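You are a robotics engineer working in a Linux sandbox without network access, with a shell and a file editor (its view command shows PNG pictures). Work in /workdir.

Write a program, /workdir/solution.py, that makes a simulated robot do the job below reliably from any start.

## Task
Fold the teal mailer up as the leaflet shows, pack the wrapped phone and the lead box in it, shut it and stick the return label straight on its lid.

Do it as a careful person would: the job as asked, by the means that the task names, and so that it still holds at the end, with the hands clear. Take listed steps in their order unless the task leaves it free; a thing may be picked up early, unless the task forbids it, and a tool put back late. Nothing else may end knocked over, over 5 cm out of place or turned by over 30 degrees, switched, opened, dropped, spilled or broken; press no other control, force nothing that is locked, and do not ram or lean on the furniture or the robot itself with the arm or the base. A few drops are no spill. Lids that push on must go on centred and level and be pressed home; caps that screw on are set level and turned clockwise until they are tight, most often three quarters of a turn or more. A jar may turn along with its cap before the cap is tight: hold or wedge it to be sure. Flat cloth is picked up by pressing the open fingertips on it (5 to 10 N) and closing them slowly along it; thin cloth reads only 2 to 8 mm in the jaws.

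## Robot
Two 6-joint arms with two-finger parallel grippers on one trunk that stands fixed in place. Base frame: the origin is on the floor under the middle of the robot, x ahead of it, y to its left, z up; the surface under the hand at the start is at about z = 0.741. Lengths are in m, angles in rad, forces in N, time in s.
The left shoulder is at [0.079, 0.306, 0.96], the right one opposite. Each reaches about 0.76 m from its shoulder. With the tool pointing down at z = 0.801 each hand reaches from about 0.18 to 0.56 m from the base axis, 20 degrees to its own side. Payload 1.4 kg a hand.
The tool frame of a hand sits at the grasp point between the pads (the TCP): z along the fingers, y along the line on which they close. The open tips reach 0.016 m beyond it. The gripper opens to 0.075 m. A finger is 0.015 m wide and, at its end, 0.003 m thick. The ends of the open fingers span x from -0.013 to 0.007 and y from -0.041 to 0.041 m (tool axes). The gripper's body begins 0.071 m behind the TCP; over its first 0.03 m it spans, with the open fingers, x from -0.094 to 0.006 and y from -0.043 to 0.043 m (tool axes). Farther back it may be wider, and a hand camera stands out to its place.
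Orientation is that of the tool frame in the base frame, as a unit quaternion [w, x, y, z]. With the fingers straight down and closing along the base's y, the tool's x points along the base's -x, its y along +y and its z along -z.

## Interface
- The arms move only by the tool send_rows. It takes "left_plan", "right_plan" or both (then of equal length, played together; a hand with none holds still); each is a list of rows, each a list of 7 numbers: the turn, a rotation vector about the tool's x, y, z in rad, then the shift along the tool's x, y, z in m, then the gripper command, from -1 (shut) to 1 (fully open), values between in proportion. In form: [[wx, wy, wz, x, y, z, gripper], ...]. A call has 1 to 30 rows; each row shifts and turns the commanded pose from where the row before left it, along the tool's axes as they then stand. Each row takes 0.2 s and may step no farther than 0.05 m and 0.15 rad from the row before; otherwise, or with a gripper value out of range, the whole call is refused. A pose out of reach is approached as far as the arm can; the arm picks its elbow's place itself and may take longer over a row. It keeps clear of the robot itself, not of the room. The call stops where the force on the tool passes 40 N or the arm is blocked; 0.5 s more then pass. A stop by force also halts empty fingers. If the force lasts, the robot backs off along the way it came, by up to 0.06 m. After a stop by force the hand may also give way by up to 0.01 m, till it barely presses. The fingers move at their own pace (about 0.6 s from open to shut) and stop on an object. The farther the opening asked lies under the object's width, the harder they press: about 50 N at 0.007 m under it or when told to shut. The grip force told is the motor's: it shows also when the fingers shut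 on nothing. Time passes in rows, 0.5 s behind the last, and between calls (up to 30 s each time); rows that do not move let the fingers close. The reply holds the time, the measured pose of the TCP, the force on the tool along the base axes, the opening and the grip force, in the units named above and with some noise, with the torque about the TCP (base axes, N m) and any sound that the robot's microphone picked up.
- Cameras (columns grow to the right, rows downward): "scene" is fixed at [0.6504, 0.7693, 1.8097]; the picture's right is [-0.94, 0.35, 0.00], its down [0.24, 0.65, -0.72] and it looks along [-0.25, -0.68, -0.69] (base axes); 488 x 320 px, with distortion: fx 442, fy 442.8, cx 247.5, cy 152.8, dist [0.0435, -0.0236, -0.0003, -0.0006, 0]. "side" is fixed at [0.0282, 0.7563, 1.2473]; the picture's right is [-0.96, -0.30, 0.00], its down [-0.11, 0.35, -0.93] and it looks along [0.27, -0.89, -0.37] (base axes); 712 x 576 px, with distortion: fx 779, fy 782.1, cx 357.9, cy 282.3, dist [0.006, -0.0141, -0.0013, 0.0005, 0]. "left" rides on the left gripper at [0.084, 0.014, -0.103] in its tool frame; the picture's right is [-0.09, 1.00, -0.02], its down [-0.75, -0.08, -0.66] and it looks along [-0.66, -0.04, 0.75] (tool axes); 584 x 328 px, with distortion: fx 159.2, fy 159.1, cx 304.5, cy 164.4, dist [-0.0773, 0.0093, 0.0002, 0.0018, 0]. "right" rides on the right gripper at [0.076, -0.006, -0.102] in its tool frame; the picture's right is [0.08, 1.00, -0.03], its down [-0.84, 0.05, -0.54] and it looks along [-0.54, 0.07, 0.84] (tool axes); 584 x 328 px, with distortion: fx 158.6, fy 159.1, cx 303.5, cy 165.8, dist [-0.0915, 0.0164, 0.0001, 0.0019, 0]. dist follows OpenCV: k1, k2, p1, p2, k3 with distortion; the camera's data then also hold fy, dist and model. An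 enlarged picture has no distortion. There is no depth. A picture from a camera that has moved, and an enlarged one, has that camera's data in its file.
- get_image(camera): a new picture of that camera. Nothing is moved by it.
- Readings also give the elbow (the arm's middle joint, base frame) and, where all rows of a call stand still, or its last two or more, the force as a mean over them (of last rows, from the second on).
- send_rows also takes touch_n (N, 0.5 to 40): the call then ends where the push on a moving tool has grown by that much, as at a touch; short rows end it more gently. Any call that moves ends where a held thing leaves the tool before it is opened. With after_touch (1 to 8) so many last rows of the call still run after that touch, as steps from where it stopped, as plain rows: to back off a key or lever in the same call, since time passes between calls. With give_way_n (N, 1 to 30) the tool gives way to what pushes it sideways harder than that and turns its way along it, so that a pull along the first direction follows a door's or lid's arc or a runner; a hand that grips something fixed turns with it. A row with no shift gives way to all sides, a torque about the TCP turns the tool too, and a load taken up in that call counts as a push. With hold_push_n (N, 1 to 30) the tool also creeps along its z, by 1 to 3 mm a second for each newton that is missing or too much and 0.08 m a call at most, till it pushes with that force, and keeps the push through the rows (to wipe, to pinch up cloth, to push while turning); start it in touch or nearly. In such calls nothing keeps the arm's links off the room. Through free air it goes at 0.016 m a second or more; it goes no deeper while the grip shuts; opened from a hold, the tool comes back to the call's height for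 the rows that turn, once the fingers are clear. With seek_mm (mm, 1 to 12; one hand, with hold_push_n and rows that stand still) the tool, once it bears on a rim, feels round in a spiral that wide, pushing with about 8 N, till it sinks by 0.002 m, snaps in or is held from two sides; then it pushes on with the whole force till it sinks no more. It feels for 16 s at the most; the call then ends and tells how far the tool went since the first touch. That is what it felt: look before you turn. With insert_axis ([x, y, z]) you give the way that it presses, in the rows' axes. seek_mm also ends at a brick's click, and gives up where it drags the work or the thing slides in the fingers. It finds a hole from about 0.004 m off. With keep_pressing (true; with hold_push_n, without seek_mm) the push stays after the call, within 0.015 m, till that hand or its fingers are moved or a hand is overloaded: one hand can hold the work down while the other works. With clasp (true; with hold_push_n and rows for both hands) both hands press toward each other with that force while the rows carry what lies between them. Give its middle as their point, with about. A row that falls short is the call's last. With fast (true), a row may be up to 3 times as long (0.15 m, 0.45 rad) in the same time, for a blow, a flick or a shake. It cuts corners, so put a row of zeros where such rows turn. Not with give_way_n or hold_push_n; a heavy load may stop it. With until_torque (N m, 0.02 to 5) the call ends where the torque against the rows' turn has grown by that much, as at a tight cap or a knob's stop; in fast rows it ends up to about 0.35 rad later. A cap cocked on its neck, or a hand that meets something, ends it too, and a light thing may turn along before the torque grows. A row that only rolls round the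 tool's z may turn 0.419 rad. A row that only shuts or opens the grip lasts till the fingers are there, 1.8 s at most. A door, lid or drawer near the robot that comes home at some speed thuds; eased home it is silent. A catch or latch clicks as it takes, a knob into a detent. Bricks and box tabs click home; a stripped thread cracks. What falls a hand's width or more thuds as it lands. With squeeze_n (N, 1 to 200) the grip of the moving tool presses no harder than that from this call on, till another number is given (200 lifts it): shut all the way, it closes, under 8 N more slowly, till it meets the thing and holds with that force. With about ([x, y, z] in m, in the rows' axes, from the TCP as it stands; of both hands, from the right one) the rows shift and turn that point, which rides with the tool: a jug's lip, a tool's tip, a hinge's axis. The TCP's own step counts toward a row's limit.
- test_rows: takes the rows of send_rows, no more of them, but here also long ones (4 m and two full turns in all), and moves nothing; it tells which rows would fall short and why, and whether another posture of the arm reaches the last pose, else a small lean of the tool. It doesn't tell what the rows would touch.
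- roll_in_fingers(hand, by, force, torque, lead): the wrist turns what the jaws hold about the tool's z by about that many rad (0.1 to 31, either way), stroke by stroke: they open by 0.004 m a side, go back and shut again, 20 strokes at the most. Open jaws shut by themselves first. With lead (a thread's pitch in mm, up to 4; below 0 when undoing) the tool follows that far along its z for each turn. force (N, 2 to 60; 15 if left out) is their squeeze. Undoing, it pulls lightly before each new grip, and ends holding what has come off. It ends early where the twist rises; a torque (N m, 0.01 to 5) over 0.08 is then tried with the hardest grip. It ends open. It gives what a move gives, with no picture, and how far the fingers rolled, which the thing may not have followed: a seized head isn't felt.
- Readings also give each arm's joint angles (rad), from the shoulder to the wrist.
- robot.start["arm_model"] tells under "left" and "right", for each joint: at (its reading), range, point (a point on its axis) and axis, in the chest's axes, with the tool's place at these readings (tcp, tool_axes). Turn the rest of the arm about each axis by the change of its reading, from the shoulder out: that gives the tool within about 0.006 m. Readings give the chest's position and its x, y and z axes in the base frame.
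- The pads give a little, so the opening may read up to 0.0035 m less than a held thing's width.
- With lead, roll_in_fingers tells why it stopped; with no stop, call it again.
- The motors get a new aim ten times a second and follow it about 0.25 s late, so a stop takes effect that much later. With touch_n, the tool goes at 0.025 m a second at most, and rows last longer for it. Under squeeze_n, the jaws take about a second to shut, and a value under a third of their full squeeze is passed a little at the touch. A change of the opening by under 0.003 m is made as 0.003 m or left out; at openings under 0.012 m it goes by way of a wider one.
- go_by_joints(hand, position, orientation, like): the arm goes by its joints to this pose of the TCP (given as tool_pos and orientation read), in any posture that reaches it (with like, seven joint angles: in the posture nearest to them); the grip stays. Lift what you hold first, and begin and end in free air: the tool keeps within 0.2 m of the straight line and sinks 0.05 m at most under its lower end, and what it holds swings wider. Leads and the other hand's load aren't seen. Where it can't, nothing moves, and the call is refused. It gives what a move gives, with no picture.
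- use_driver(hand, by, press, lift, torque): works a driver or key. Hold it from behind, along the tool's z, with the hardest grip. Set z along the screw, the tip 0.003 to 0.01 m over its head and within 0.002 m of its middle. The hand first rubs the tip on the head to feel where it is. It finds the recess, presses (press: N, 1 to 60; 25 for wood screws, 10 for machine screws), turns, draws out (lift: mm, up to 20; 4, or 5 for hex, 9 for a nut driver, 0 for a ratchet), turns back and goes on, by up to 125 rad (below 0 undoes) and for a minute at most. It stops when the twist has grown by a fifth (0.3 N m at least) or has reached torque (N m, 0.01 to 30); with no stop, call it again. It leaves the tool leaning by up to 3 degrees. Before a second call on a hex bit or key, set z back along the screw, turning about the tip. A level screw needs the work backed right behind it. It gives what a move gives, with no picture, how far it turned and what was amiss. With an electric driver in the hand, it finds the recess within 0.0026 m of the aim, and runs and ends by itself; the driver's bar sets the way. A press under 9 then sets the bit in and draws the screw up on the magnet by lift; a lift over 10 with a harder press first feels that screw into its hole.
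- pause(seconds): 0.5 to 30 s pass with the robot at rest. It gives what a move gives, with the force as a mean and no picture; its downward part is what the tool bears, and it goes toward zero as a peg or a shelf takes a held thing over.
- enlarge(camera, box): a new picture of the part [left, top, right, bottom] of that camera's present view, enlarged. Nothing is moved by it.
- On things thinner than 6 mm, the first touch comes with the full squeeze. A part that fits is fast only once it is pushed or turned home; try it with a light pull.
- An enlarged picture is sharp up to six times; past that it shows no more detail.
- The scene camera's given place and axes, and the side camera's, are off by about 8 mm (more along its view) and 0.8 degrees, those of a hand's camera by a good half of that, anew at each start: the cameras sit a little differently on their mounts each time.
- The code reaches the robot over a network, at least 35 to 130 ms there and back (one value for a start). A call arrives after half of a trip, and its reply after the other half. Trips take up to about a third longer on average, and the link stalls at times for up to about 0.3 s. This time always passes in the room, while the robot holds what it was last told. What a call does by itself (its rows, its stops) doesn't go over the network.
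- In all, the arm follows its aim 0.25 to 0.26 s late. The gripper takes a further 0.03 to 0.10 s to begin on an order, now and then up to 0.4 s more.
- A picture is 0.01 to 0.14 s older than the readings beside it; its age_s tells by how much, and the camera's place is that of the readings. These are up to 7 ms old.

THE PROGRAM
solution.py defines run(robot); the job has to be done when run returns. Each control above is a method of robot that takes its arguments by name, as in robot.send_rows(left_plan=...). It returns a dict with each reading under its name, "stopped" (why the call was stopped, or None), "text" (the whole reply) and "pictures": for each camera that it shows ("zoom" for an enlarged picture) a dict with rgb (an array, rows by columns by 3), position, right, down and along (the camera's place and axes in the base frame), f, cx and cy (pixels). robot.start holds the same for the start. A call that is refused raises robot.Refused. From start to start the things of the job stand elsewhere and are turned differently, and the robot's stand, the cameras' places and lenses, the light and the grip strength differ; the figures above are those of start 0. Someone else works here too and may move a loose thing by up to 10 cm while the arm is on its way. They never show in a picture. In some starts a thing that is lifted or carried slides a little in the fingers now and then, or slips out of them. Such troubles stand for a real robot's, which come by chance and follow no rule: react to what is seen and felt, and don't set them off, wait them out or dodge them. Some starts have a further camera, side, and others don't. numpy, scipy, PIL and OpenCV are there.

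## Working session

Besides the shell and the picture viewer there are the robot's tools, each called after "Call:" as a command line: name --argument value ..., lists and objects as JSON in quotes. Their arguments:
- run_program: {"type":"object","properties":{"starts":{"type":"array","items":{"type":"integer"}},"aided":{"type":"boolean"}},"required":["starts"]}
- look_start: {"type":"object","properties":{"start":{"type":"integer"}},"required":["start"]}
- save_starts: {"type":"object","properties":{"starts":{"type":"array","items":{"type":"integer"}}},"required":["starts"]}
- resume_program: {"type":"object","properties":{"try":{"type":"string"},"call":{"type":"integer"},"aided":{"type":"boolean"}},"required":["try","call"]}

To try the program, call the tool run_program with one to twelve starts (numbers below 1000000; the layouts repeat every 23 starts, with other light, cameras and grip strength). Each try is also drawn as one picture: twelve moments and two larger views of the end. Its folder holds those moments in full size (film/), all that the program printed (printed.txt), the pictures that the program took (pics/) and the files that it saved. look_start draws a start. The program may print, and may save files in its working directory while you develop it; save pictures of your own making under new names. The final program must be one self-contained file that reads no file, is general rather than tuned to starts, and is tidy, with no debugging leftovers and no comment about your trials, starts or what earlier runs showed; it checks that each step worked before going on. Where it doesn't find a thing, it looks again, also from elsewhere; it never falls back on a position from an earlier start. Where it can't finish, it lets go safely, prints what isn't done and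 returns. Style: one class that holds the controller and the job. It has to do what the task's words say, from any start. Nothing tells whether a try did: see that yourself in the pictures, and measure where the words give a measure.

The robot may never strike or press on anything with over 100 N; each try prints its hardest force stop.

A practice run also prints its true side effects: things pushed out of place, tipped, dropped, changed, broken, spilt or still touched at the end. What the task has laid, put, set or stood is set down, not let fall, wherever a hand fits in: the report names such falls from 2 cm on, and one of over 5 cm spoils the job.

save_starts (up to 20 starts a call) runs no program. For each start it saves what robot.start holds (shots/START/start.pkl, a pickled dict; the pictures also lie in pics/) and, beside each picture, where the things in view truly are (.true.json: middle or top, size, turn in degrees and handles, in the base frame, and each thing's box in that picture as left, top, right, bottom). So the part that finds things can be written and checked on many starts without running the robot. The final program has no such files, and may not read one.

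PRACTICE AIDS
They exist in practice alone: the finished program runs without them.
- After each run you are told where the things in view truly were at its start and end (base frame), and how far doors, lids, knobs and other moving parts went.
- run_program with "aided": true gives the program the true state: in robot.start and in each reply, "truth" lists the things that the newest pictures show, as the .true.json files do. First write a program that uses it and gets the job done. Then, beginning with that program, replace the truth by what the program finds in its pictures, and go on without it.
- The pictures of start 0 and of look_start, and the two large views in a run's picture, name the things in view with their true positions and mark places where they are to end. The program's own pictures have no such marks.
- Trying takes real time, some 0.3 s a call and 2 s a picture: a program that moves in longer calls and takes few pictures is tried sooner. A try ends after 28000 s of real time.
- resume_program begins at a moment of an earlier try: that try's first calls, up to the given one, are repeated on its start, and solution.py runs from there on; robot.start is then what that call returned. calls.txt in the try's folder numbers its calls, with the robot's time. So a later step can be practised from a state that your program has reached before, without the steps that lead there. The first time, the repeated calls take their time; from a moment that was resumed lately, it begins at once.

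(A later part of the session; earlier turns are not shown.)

View /workdir/view/a.png

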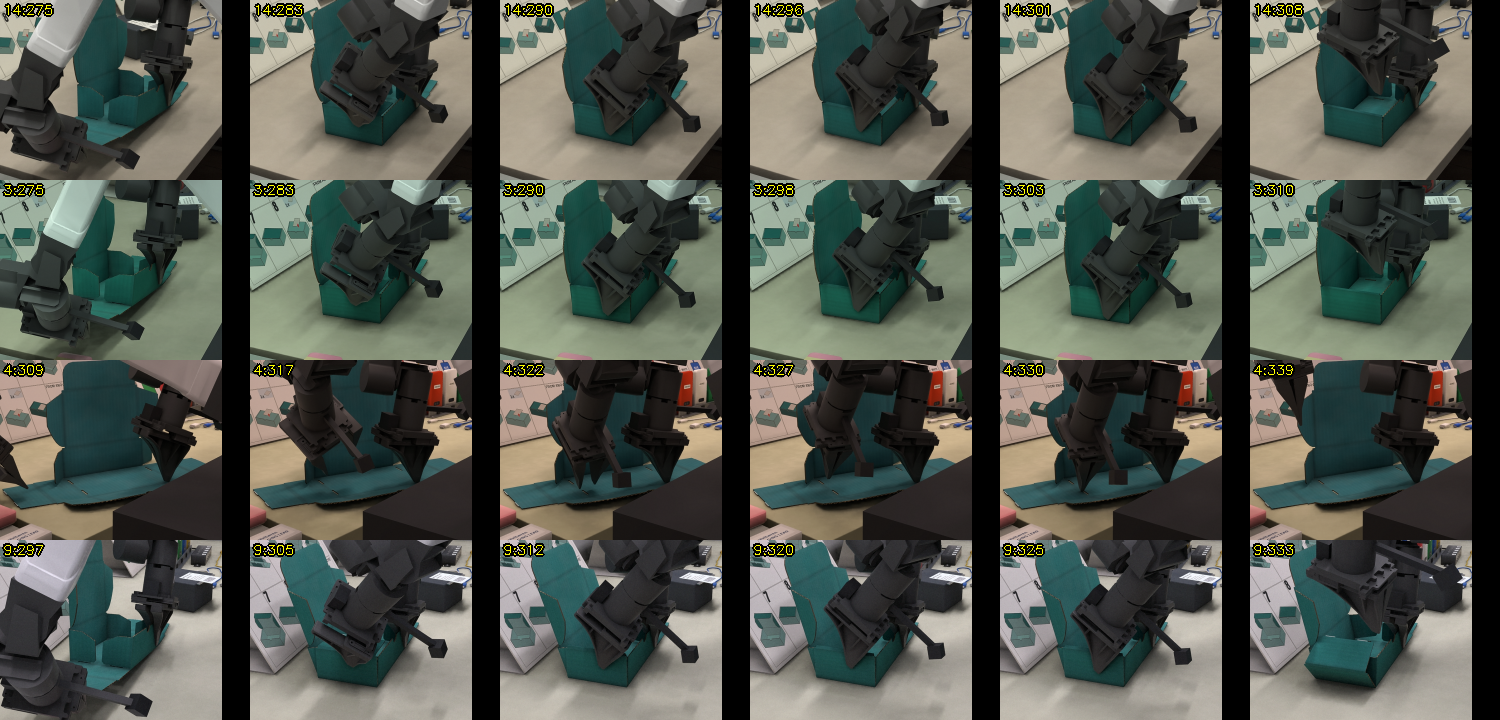

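```bash
cd /workdir/src; wc -l *.py; cat a_head.py
```

```text
   276 a_head.py
   255 b_ctl.py
    15 build.py
   273 c_see.py
   138 d_things.py
   107 dev.py
   313 e_fold.py
  1297 lib.py
    88 off.py
    11 tfind.py
    12 tlook.py
    10 tmp0.py
    42 x_exp.py
  2837 total
"""Fold the teal mailer, pack it, shut it and stick the return label on its lid.

Lengths are in mm and angles in degrees, except joint angles and rotation vectors (rad).
The mailer's frame lies in the middle of its base: u to the right, v toward the lid, w up.
A hand's pose is that of the point between its fingertips.
"""
import re
from collections import namedtuple
from itertools import product
from types import SimpleNamespace

import cv2
import numpy as np
from numpy.linalg import inv, norm
from scipy.optimize import least_squares
from scipy.spatial.transform import Rotation

# ---------------------------------------------------------------- geometry


def sin(degrees):
    return np.sin(np.radians(degrees))


def cos(degrees):
    return np.cos(np.radians(degrees))


def rot(vector):
    return cv2.Rodrigues(np.array(vector, float))[0]


def log(matrix):
    return Rotation.from_matrix(matrix).as_rotvec()


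def rx(degrees):
    return rot([np.radians(degrees), 0, 0])


def ry(degrees):
    return rot([0, np.radians(degrees), 0])


def rz(degrees):
    return rot([0, 0, np.radians(degrees)])


def pose(place=(0, 0, 0), axes=np.eye(3)):
    frame = np.eye(4)
    frame[:3, :3], frame[:3, 3] = axes, place
    return frame


def twist(six):
    return pose(six[:3], rot(six[3:6]))


def untwist(frame):
    return np.r_[frame[:3, 3], log(frame[:3, :3])]


def apply(frame, points):
    return np.asarray(points, float) @ frame[:3, :3].T + frame[:3, 3]


def squared(axes):
    """The rotation nearest to three rounded axes."""
    left, _, right = np.linalg.svd(np.array(axes, float).T)
    return left @ right


def heading(frame):
    return np.degrees(np.arctan2(frame[1, 0], frame[0, 0]))


def wrap(degrees, period=360):
    return (degrees + period / 2) % period - period / 2


def blend(first, second, share):
    turn = log(first[:3, :3].T @ second[:3, :3])
    return pose(first[:3, 3] + share * (second - first)[:3, 3], first[:3, :3] @ rot(share * turn))


def raised(frame, height):
    return pose((0, 0, height)) @ frame


def lattice(low, high, spacing):
    return np.array(list(product(*[np.linspace(a, b, 1 + int(np.ceil((b - a) / spacing))) for a, b in zip(low, high)])))


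def clearance(points, top, size):
    """How far points stay from a cuboid that is given by the pose of its top; below 0 inside it."""
    beyond = abs(apply(inv(top), points) + (0, 0, size[2] / 2)) - np.divide(size, 2)
    return (norm(np.maximum(beyond, 0), axis=1) + np.minimum(beyond.max(1), 0)).min()


def footprint(top, size):
    return apply(top, lattice((-size[0] / 2, -size[1] / 2, -size[2]), (size[0] / 2, size[1] / 2, -size[2]), 15))


# ---------------------------------------------------------------- the robot

HANDS = ("left", "right")
SIDE = {"left": -1, "right": 1}
OTHER = {"left": "right", "right": "left"}
JOINTS = [0, 1, 3, 4, 5, 6]
TIP = pose((0, 0, 16))
WRIST = (-44, 0, -182)
OPEN = 75
STAND = pose((0, 0, 850)), (286, 720, 850)  # the top and the size of what the arms stand on
STRETCHED = 0.55  # the elbow's angle where the arm is all but straight
DOWN = np.array([[0., -1, 0], [-1, 0, 0], [0, 0, -1]])  # in u, v, w: the camera toward the robot
STIFFNESS = np.array([80, 80, 80, 10, 10, 10]) * 1e3  # N mm / rad
DEAD_BAND = np.array([7, 19, 13, 12, 14, 13]) * 1e-3  # rad by which friction holds a joint back
LAG = np.array([0, 0, 0, 0.45, 0.45, 0.45])  # rows by which the wrist trails the other joints
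LINK_MASS = np.array([1.47, 0.98, 0.47, 0.4, 0.6])
# Usual size of an arm's errors: joint zeros, sag per N m, gear scale, backlash, camera mount.
ERROR_SIZE = np.array([[0.03] * 6, [0.003] * 3 + [0.02] * 3, [0.008] * 6, [0.002] * 6,
                       [4] * 3 + [0.008] * 3])

FINGER = [(0, -6, 2.3), (-14, -18, 4.5), (-28, -30, 6.7), (-47, -47, 14), (-61, -70, 20), (-70, -98, 24)]  # z, x, thickness
FINGER = np.array([(x, y, z) for z in np.arange(0, -71, -3.5)
                   for edge, thick in [[np.interp(-z, -np.array(FINGER)[:, 0], np.array(FINGER)[:, k]) for k in (1, 2)]]
                   for x in np.linspace(edge, 6, 2 - int(edge / 10)) for y in (0, thick)])
HAND_BODY = np.vstack([lattice((-98, -41, -108), (6, 41, -86), 25), lattice((-70, -26, -210), (-18, 26, -130), 26),
                       lattice((70, -25, -150), (103, 25, -112), 40)])

Aim = namedtuple("Aim", "pose gap push", defaults=(None, (0, 0, 0)))
View = namedtuple("View", "pose f centre rgb teal vote")

# ---------------------------------------------------------------- the mailer

CARD = 0.75  # half the card's thickness
Panel = namedtuple("Panel", "parent hinge outward outline")


def cut_blank():
    """The panels of the flat blank, parents first."""
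    def across(half):
        return half + [(-u, v) for u, v in half[::-1]]

    def along(half):
        return half + [(u, -v) for u, v in half[::-1]]

    ear = [(88.5, 58.5), (135.8, 58.5), (140, 62.6), (140, 96.5), (114.8, 110.5), (88.5, 112.2)]
    wing = [(82.5, 116.6), (91, 117.7), (99.3, 121.5), (107.5, 128.1), (115.7, 136.9), (124, 148.6),
            (132.3, 162.6), (132.3, 201.3), (82.5, 219.3)]
    front = [(88.5, -56), (88.5, -113.6), (10.5, -113.6), (9, -108.5), (5.2, -104.5), (1, -103.2)]
    tuck = [(78.3, 224), (78.3, 255), (76.8, 263.3), (72.6, 270.1), (65.7, 274.7), (57.5, 276.3)]
    panels = {
        "base": Panel(None, (0, 0), (0, 0), across([(90.8, -56), (90.8, 56)])),
        "front wall": Panel("base", (0, -56), (0, -1), across(front)),
        "back wall": Panel("base", (0, 56), (0, 1), across([(88.5, 56), (88.5, 114)])),
        "lid": Panel("back wall", (0, 114), (0, 1), across([(82.5, 114), (82.5, 224)])),
        "tuck flap": Panel("lid", (0, 224), (0, 1), across(tuck))}
    for side, sign in SIDE.items():
        for name, parent, outline in (
                ("front ear", "front wall", [(u, -v) for u, v in ear]),
                ("back ear", "back wall", ear),
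                ("lid wing", "lid", wing),
                ("outer wall", "base", along([(90.8, 56.7), (148.7, 56.7)])),
                ("wall top", side + " outer wall", along([(148.7, 53.8), (153.6, 53.8)])),
                ("inner wall", side + " wall top", along([(153.6, 53.5), (209.4, 50.5)]))):
            outline = [(sign * u, v) for u, v in outline]
            panels[f"{side} {name}"] = Panel(parent, outline[0], (sign, 0), outline)
    return panels


PANELS = cut_blank()
NAMES = list(PANELS)


def panel_frames(folds):
    """For each panel, the motion that takes it from the flat blank to where the folds put it."""
    frames = {None: np.eye(4)}
    for name, panel in PANELS.items():
        turn = rot(np.radians(folds.get(name, 0)) * np.array([panel.outward[1], -panel.outward[0], 0]))
        hinge = np.array([*panel.hinge, 0])
        frames[name] = frames[panel.parent] @ pose(hinge - turn @ hinge, turn)
    return np.array([frames[name] for name in NAMES])


def hangs_on(name, other):
    return name is not None and (name == other or hangs_on(PANELS[name].parent, other))


def draw_blank():
    chart = np.full((1200, 1200), 255, np.uint8)
    for index, panel in enumerate(PANELS.values()):
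        cv2.fillPoly(chart, [np.int32(np.round(np.array(panel.outline) * 2 + 600))], index)
    return chart


CHART = draw_blank()
CARRIES = np.array([[hangs_on(name, other) for name in NAMES] for other in NAMES])


def panel_at(points):
    """The index of the panel at points of the flat blank, 255 beside it."""
    cell = np.clip(points[..., :2] * 2 + 600.5, 0, 1199).astype(int)
    return CHART[cell[..., 1], cell[..., 0]]


def sample_edges(spacing=5):
    """Points on the panels' outlines: place, tangent, outward normal, panel, hinge (0 if cut)."""
    rows = []
    for index, panel in enumerate(PANELS.values()):
        corners = np.c_[panel.outline, np.zeros(len(panel.outline))]
        sense = np.sign(cv2.contourArea(np.float32(panel.outline), True))
        for start, end in zip(corners, np.roll(corners, -1, 0)):
            count = int(norm(end - start) / spacing)
            for k in range(count):
                place = start + (end - start) * (k + 0.5) / count
                tangent = (end - start) / norm(end - start)
                outward = sense * np.cross(tangent, [0, 0, 1])
                beyond = int(panel_at(place + outward))
                rows.append((place, tangent, outward, index, 0 if beyond == 255 else max(index, beyond)))
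    return SimpleNamespace(**dict(zip(("place", "tangent", "outward", "panel", "hinge"),
                                      map(np.array, zip(*rows)))))


EDGES = sample_edges()


# ---------------------------------------------------------------- the loose things


def closing(image, size):
    return cv2.morphologyEx(image, cv2.MORPH_CLOSE, cv2.getStructuringElement(cv2.MORPH_ELLIPSE, (size, size)))


def pink(rgb):
    redness = (rgb[..., 0] - rgb[..., 1]) / (rgb[..., 0] + rgb[..., 1] + 60)
    redness -= np.median(np.r_[0, redness[(rgb.min(2) > 60) & (abs(redness) < 0.1)]])
    return closing(np.uint8(redness > 0.6 * np.median(np.r_[0.15, redness[redness > 0.1]])), 25)


def printed(rgb):
    """Where there is print with something pale all round it."""
    paper = closing(rgb, 13) + 10
    level = paper[..., :2].min(2)
    even = cv2.erode(level, np.ones((7, 7))) > 0.8 * cv2.dilate(level, np.ones((7, 7)))
    pale = (level > 70) & (level > 0.72 * paper[..., :2].max(2))
    return closing(np.uint8(even & pale & (rgb[..., 0] + 10 < 0.92 * paper[..., 0])), 7)


# A thing is known by a mark on its top: a test for the mark's pixels, and the mark's length and width.
Thing = namedtuple("Thing", "name size mark mark_size squeeze")
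PHONE = Thing("wrapped phone", (138, 58, 17), pink, (138, 61), 20)
LEAD_BOX = Thing("lead box", (85, 45, 20), printed, (58, 17), 8)
LABEL = Thing("return label", (90, 60, 74), printed, (78, 50), 15)
# Where a hand looks for things from: x, y to its own side, height, lean out, lean back, roll.
LOOKOUTS = [(340, 270, 170, 10, 12, 0), (430, 300, 170, 12, 0, 90), (450, 250, 170, 0, 20, 20),
            (400, 400, 190, 0, 0, 90), (320, 330, 130, -5, -5, 30), (330, 210, 130, 15, 0, 60)]


class Unfinished(Exception):
    """A step of the job could not be done."""


class Packer:
    """The controller of both arms, their sight, and the job."""

    def __init__(self, robot):
        self.robot = robot
        self.reply = robot.start
        self.arms = {}
        for hand in HANDS:
            self.set_up_arm(hand)
        self.box = pose((360, -40, 741), rz(-90))
        self.folds = dict.fromkeys(NAMES, 0.0)
        self.places = {}
```

```bash
cd /workdir/src; cat b_ctl.py
```

```text
    # ------------------------------------------------------------ kinematics

    def set_up_arm(self, hand):
        model = self.reply["arm_model"][hand]
        chest = np.array(self.reply["chest position"])
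        axes = np.array(model["axis"])[JOINTS]
        camera = self.robot.get_image(camera=hand)["pictures"][hand]
        self.arms[hand] = SimpleNamespace(
            zero=np.array(model["at"])[JOINTS], limits=np.array(model["range"])[JOINTS].T,
            points=1e3 * (np.array(model["point"])[JOINTS] + chest), axes=axes / norm(axes, axis=1)[:, None],
            tool=pose(1e3 * (model["tcp"] + chest), squared(model["tool_axes"])) @ TIP,
            mount=inv(self.read_pose(hand)) @ self.camera_pose(camera),
            lens=(camera["f"], np.array([camera["cx"], camera["cy"]]), np.array(camera["rgb"].shape[1::-1])),
            errors=np.zeros((5, 6)), base=np.eye(4), gap=OPEN)
        self.resync(hand)

    def read_pose(self, hand):
        w, x, y, z = self.reply[hand + "_orientation"]
        axes = Rotation.from_quat([x, y, z, w]).as_matrix()
        return pose(1e3 * np.array(self.reply[hand + "_tool_pos"]), axes) @ TIP

    def read_joints(self, hand):
        return np.array(self.reply[hand + "_joint angles"])[JOINTS]

    def resync(self, hand):
        """Take the arm's measured state as the commanded one, as the robot does after a stop."""
        arm = self.arms[hand]
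        arm.command, arm.joints = self.read_pose(hand), self.read_joints(hand)
        arm.sense, arm.push, arm.astray = np.zeros(6), np.zeros(3), False
        arm.goal = self.tip(hand)

    def chain(self, hand, joints):
        """The pose of an ideal arm's hand, and a point and the direction of each joint's axis."""
        arm = self.arms[hand]
        turn, shift, points, axes = np.eye(3), np.zeros(3), np.zeros((6, 3)), np.zeros((6, 3))
        for i in range(6):
            points[i], axes[i] = turn @ arm.points[i] + shift, turn @ arm.axes[i]
            turn = turn @ rot(arm.axes[i] * (joints[i] - arm.zero[i]))
            shift = points[i] - turn @ arm.points[i]
        return pose(shift, turn) @ arm.tool, points, axes

    def jacobian(self, hand, joints):
        frame, points, axes = self.chain(hand, joints)
        return np.vstack([np.cross(axes, frame[:3, 3] - points).T, axes.T])

    def error_terms(self, hand, joints, sense):
        """What the joints' errors are proportional to: one, load, travel, way of the last move."""
        frame, points, axes = self.chain(hand, joints)
        centres = np.vstack([(points[1:-1] + points[2:]) / 2, apply(frame, (-40, 0, -106))])
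        load = np.zeros(6)
        for i in range(1, 6):
            moment = LINK_MASS[i - 1:] @ (centres[i - 1:] - points[i])
            load[i] = 9.81e-3 * (axes[i, 1] * moment[0] - axes[i, 0] * moment[1])
        return np.array([np.ones(6), load, joints - self.arms[hand].zero, sense])

    def tip(self, hand, joints=None):
        """Where the hand truly is at these joint readings (the present ones if left out)."""
        arm = self.arms[hand]
        joints = self.read_joints(hand) if joints is None else joints
        offsets = (arm.errors[:4] * self.error_terms(hand, joints, arm.sense)).sum(0)
        return arm.base @ self.chain(hand, joints + offsets)[0]

    def rough_joints(self, hand, goal):
        mirror = np.array([1, SIDE[hand], 1])
        wrist = mirror * (apply(goal, WRIST) - self.arms[hand].points[0])
        swing = np.arctan2(wrist[1], wrist[0])
        x, _, z = (mirror * goal[:3, :3].T) @ rot([0, 0, swing])
        pitch = np.arctan2(z[0], -z[2])
        level = -np.array([np.cos(pitch), 0, np.sin(pitch)])
        return [swing, 0.4, 2, np.pi - 2.4 - pitch, np.arccos(z[1]), np.arctan2(x @ np.cross(z, level), x @ level)]

    def solve(self, hand, goal, joints=None):
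        """Joint readings that put the hand at a pose; at a joint's limit the orientation gives way."""
        arm = self.arms[hand]
        low, high = arm.limits[0] + 0.05, arm.limits[1] - 0.05
        low[2] = 0.7 * STRETCHED
        joints = np.clip(self.rough_joints(hand, goal) if joints is None else joints, low, high)
        weight = np.array([1, 1, 1, 30, 30, 30])
        for _ in range(30):
            now = self.tip(hand, joints)
            miss = weight * np.r_[(goal - now)[:3, 3], log(goal[:3, :3] @ now[:3, :3].T)]
            slope = weight[:, None] * self.jacobian(hand, joints)
            for _ in range(2):
                step = np.linalg.solve(slope.T @ slope + np.eye(6), slope.T @ miss)
                slope = slope * ~((joints <= low) & (step < 0) | (joints >= high) & (step > 0))
            joints = np.clip(joints + step / max(1, abs(step).max() / 0.4), low, high)
            if abs(step).max() < 1e-3:
                break
        return joints

    @staticmethod
    def bulk(aim):
        """Points on a hand's fingers, body and camera."""
        finger = FINGER + (0, aim.gap / 2, 0)
        return apply(aim.pose, np.vstack([finger, finger * (1, -1, 1), HAND_BODY]))

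    def shortfall(self, hand, goal, push=(0, 0, 0)):
        """By how many mm plus degrees a pose lies beyond easy reach, or too near the robot's stand."""
        joints = self.solve(hand, goal)
        miss = untwist(inv(goal) @ self.tip(hand, joints))
        frame, points, _ = self.chain(hand, joints + push @ self.jacobian(hand, joints)[:3] / STIFFNESS)
        cramped = max(0, 25 - clearance(apply(frame, HAND_BODY), *STAND), 78 - clearance(points[3:4], *STAND))
        return norm(miss[:3]) + np.degrees(norm(miss[3:]) + max(0, STRETCHED - joints[2])) + cramped

    # ------------------------------------------------------------ motion

    def move(self, hand, *aims, speed=100):
        return self.move_both({hand: aims}, speed)

    def move_both(self, paths, speed=100):
        """Take hands through aims on straight lines, in step; False if the robot stopped on the way."""
        tracks = {hand: [] for hand in paths}
        for aims in zip(*paths.values()):
            legs = {hand: aim if isinstance(aim, Aim) else Aim(aim) for hand, aim in zip(paths, aims)}
            count = max(self.row_count(hand, aim, speed) for hand, aim in legs.items())
            for hand, aim in legs.items():
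                tracks[hand] += self.track(hand, aim, count)
        return self.send({hand: self.commands(hand, track) for hand, track in tracks.items()})

    def row_count(self, hand, aim, speed):
        arm = self.arms[hand]
        change = untwist(inv(arm.goal) @ aim.pose)
        closing = 0 if aim.gap is None else abs(aim.gap - arm.gap)
        return int(np.ceil(max(0.5, norm(change[:3]) / (0.2 * speed), closing / min(20, 0.4 * speed),
                               norm(change[3:]) / min(0.13, 0.05 + speed / 2500), norm(aim.push - arm.push) / 4)))

    def track(self, hand, aim, count):
        """Joints, their step, the extra command against friction and load, and the gap, row by row."""
        arm = self.arms[hand]
        start, first = arm.goal, arm.joints
        gap = arm.gap if aim.gap is None else aim.gap
        wide = norm(log(start[:3, :3].T @ aim.pose[:3, :3])) > 1.2
        last = self.solve(hand, aim.pose) if wide else None
        rows = []
        for share in np.arange(1, count + 1) / count:
            goal = blend(start, aim.pose, share)
            if wide and share < 1:
                goal[:3, :3] = self.tip(hand, first + share * (last - first))[:3, :3]
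            step = self.solve(hand, goal, arm.joints) - arm.joints if not np.allclose(start, aim.pose) else np.zeros(6)
            arm.joints = arm.joints + step
            if norm((self.tip(hand, arm.joints) - goal)[:3, 3]) > 25:
                raise Unfinished(f"a place is out of the {hand} arm's reach")
            arm.sense = np.clip(arm.sense + np.clip(step / 0.0015, -1.2, 1.2), -1, 1)
            push = arm.push + share * (aim.push - arm.push)
            extra = arm.sense * DEAD_BAND + push @ self.jacobian(hand, arm.joints)[:3] / STIFFNESS
            rows.append((arm.joints, step, extra, arm.gap + share * (gap - arm.gap)))
        arm.goal, arm.gap, arm.push = aim.pose, gap, np.array(aim.push, float)
        return rows

    def commands(self, hand, track):
        """Commanded joints and gaps; the wrist is led by its lag, and each call is eased out."""
        rows = []
        for k, (joints, step, extra, gap) in enumerate(track):
            if k == len(track) - 1 or len(rows) % 30 == 28:
                rows += [(joints + extra - (0.3 - LAG * 2 / 3) * step, gap), (joints + extra, gap)]
            else:
                rows.append((joints + extra + LAG * (step + track[k + 1][1]) / 2, gap))
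        return rows

    def send(self, plans):
        """Play commanded joints and gaps as rows; go on where a row falls short or a grip is lost."""
        rows, marks = {hand: [] for hand in plans}, []
        for index, steps in enumerate(zip(*plans.values())):
            starts, ends = {hand: self.arms[hand].command @ inv(TIP) for hand in plans}, {}
            for hand, (joints, _) in zip(plans, steps):
                low, high = self.arms[hand].limits
                self.arms[hand].command = self.chain(hand, np.clip(joints, low + 0.015, high - 0.015))[0]
                ends[hand] = self.arms[hand].command @ inv(TIP)
            changes = [untwist(inv(starts[hand]) @ ends[hand]) for hand in plans]
            parts = 1 + int(max(max(norm(c[:3]) / 49, norm(c[3:]) / 0.149) for c in changes))
            stops = [{hand: blend(starts[hand], ends[hand], k / parts) for hand in plans} for k in range(parts + 1)]
            for before, after in zip(stops, stops[1:]):
                marks.append((index, after))
                for hand, (_, gap) in zip(plans, steps):
                    change = untwist(inv(before[hand]) @ after[hand])
                    rows[hand].append(np.r_[change[3:], change[:3] / 1e3, 2 * gap / OPEN - 1].clip(-1, 1).tolist())
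        for k in range(0, len(marks), 30):
            self.reply = self.robot.send_rows(**{hand + "_plan": rows[hand][k:k + 30] for hand in plans})
            slip = re.search(r"row (\d+).*left the tool", self.reply["text"])
            short = re.search(r"(left|right) hand out of reach.*?row (\d+)", self.reply["text"])
            if slip:
                index = marks[k + int(slip[1]) - 1][0]
                for hand in plans:
                    self.arms[hand].command = self.read_pose(hand)
                return self.send({hand: plan[index:] for hand, plan in plans.items()})
            if self.reply["stopped"]:
                for hand in plans:
                    self.resync(hand)
                return False
            if short:
                index, reached = marks[k + int(short[2]) - 1]
                for hand in plans:
                    self.arms[hand].command, self.arms[hand].astray = reached[hand] @ TIP, True
                return self.send({hand: plan[index + 1:] for hand, plan in plans.items()})
        return True

    def settle(self, hand, tolerance=1.2):
        """Work off what friction has left between a free hand and its goal."""
        arm = self.arms[hand]
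        trim = np.zeros(6)
        for _ in range(4):
            miss = arm.joints - self.read_joints(hand)
            if norm(self.jacobian(hand, arm.joints)[:3] @ miss) < tolerance:
                break
            sense = np.where(abs(miss) > 0.002, np.sign(miss), arm.sense)
            trim = np.where(sense == arm.sense, trim + 0.8 * miss * (abs(miss) > 0.002), 0)
            arm.sense = sense
            self.send({hand: [(arm.joints + sense * DEAD_BAND + trim, arm.gap)] * 2})

    def grip(self, hand, gap):
        arm = self.arms[hand]
        return self.move(hand, Aim(arm.goal, gap, arm.push))

    def squeeze(self, hand, force, gap=0):
        """Close the fingers with a limited force; the opening that is left."""
        self.arms[hand].gap = gap
        self.reply = self.robot.send_rows(**{hand + "_plan": [[0] * 6 + [2 * gap / OPEN - 1]] * 2}, squeeze_n=force)
        return self.opening(hand)

    def release(self, hand, gap):
        self.squeeze(hand, 200, gap)

    def opening(self, hand):
        return 1e3 * self.reply[hand + "_finger_gap"]

    def wait(self, seconds):
        self.reply = self.robot.pause(seconds=seconds)

    def at(self, hand, u, v, w, out=0, back=0, roll=0, gap=0, finger=0, push=(0, 0, 0)):
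        """An aim in the mailer's frame, mirrored for the left hand, so that u runs to the hand's own side.

        The wrist leans by `out` to that side and by `back` toward the front; `roll` turns the camera
        to that side. The place is that of the outer (finger 1) or inner (-1) pad's end, or of their middle.
        """
        sign = SIDE[hand]
        frame = self.box @ pose((sign * u, v, w), ry(sign * out) @ rx(back) @ rz(sign * roll) @ DOWN)
        return Aim(frame @ pose((0, sign * finger * gap / 2, 0)), gap,
                   self.box[:3, :3] @ np.multiply(push, (sign, 1, 1)))

    def fly(self, hand, aim, height):
        """Go up to a height over the table, across, and down to an aim."""
        arm, level = self.arms[hand], self.box[2, 3] + height
        over = [raised(frame, max(0, level - frame[2, 3])) for frame in (arm.goal, aim.pose)]
        if arm.astray:  # the robot has cut a row short, so its command is not the one reckoned here
            self.move(hand, over[0])
            arm.command, arm.astray = self.chain(hand, self.read_joints(hand) + arm.sense * DEAD_BAND)[0], False
        return self.move(hand, over[0], Aim(over[1], aim.gap), aim, speed=200)

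    def rest_pose(self, hand):
        sign = SIDE[hand]
        return pose((330, -30 - 290 * sign, self.box[2, 3] + 210), rz(-90) @ ry(20 * sign) @ rx(10) @ DOWN)

    def park(self, hand):
        self.fly(hand, Aim(self.rest_pose(hand)), 180)
```

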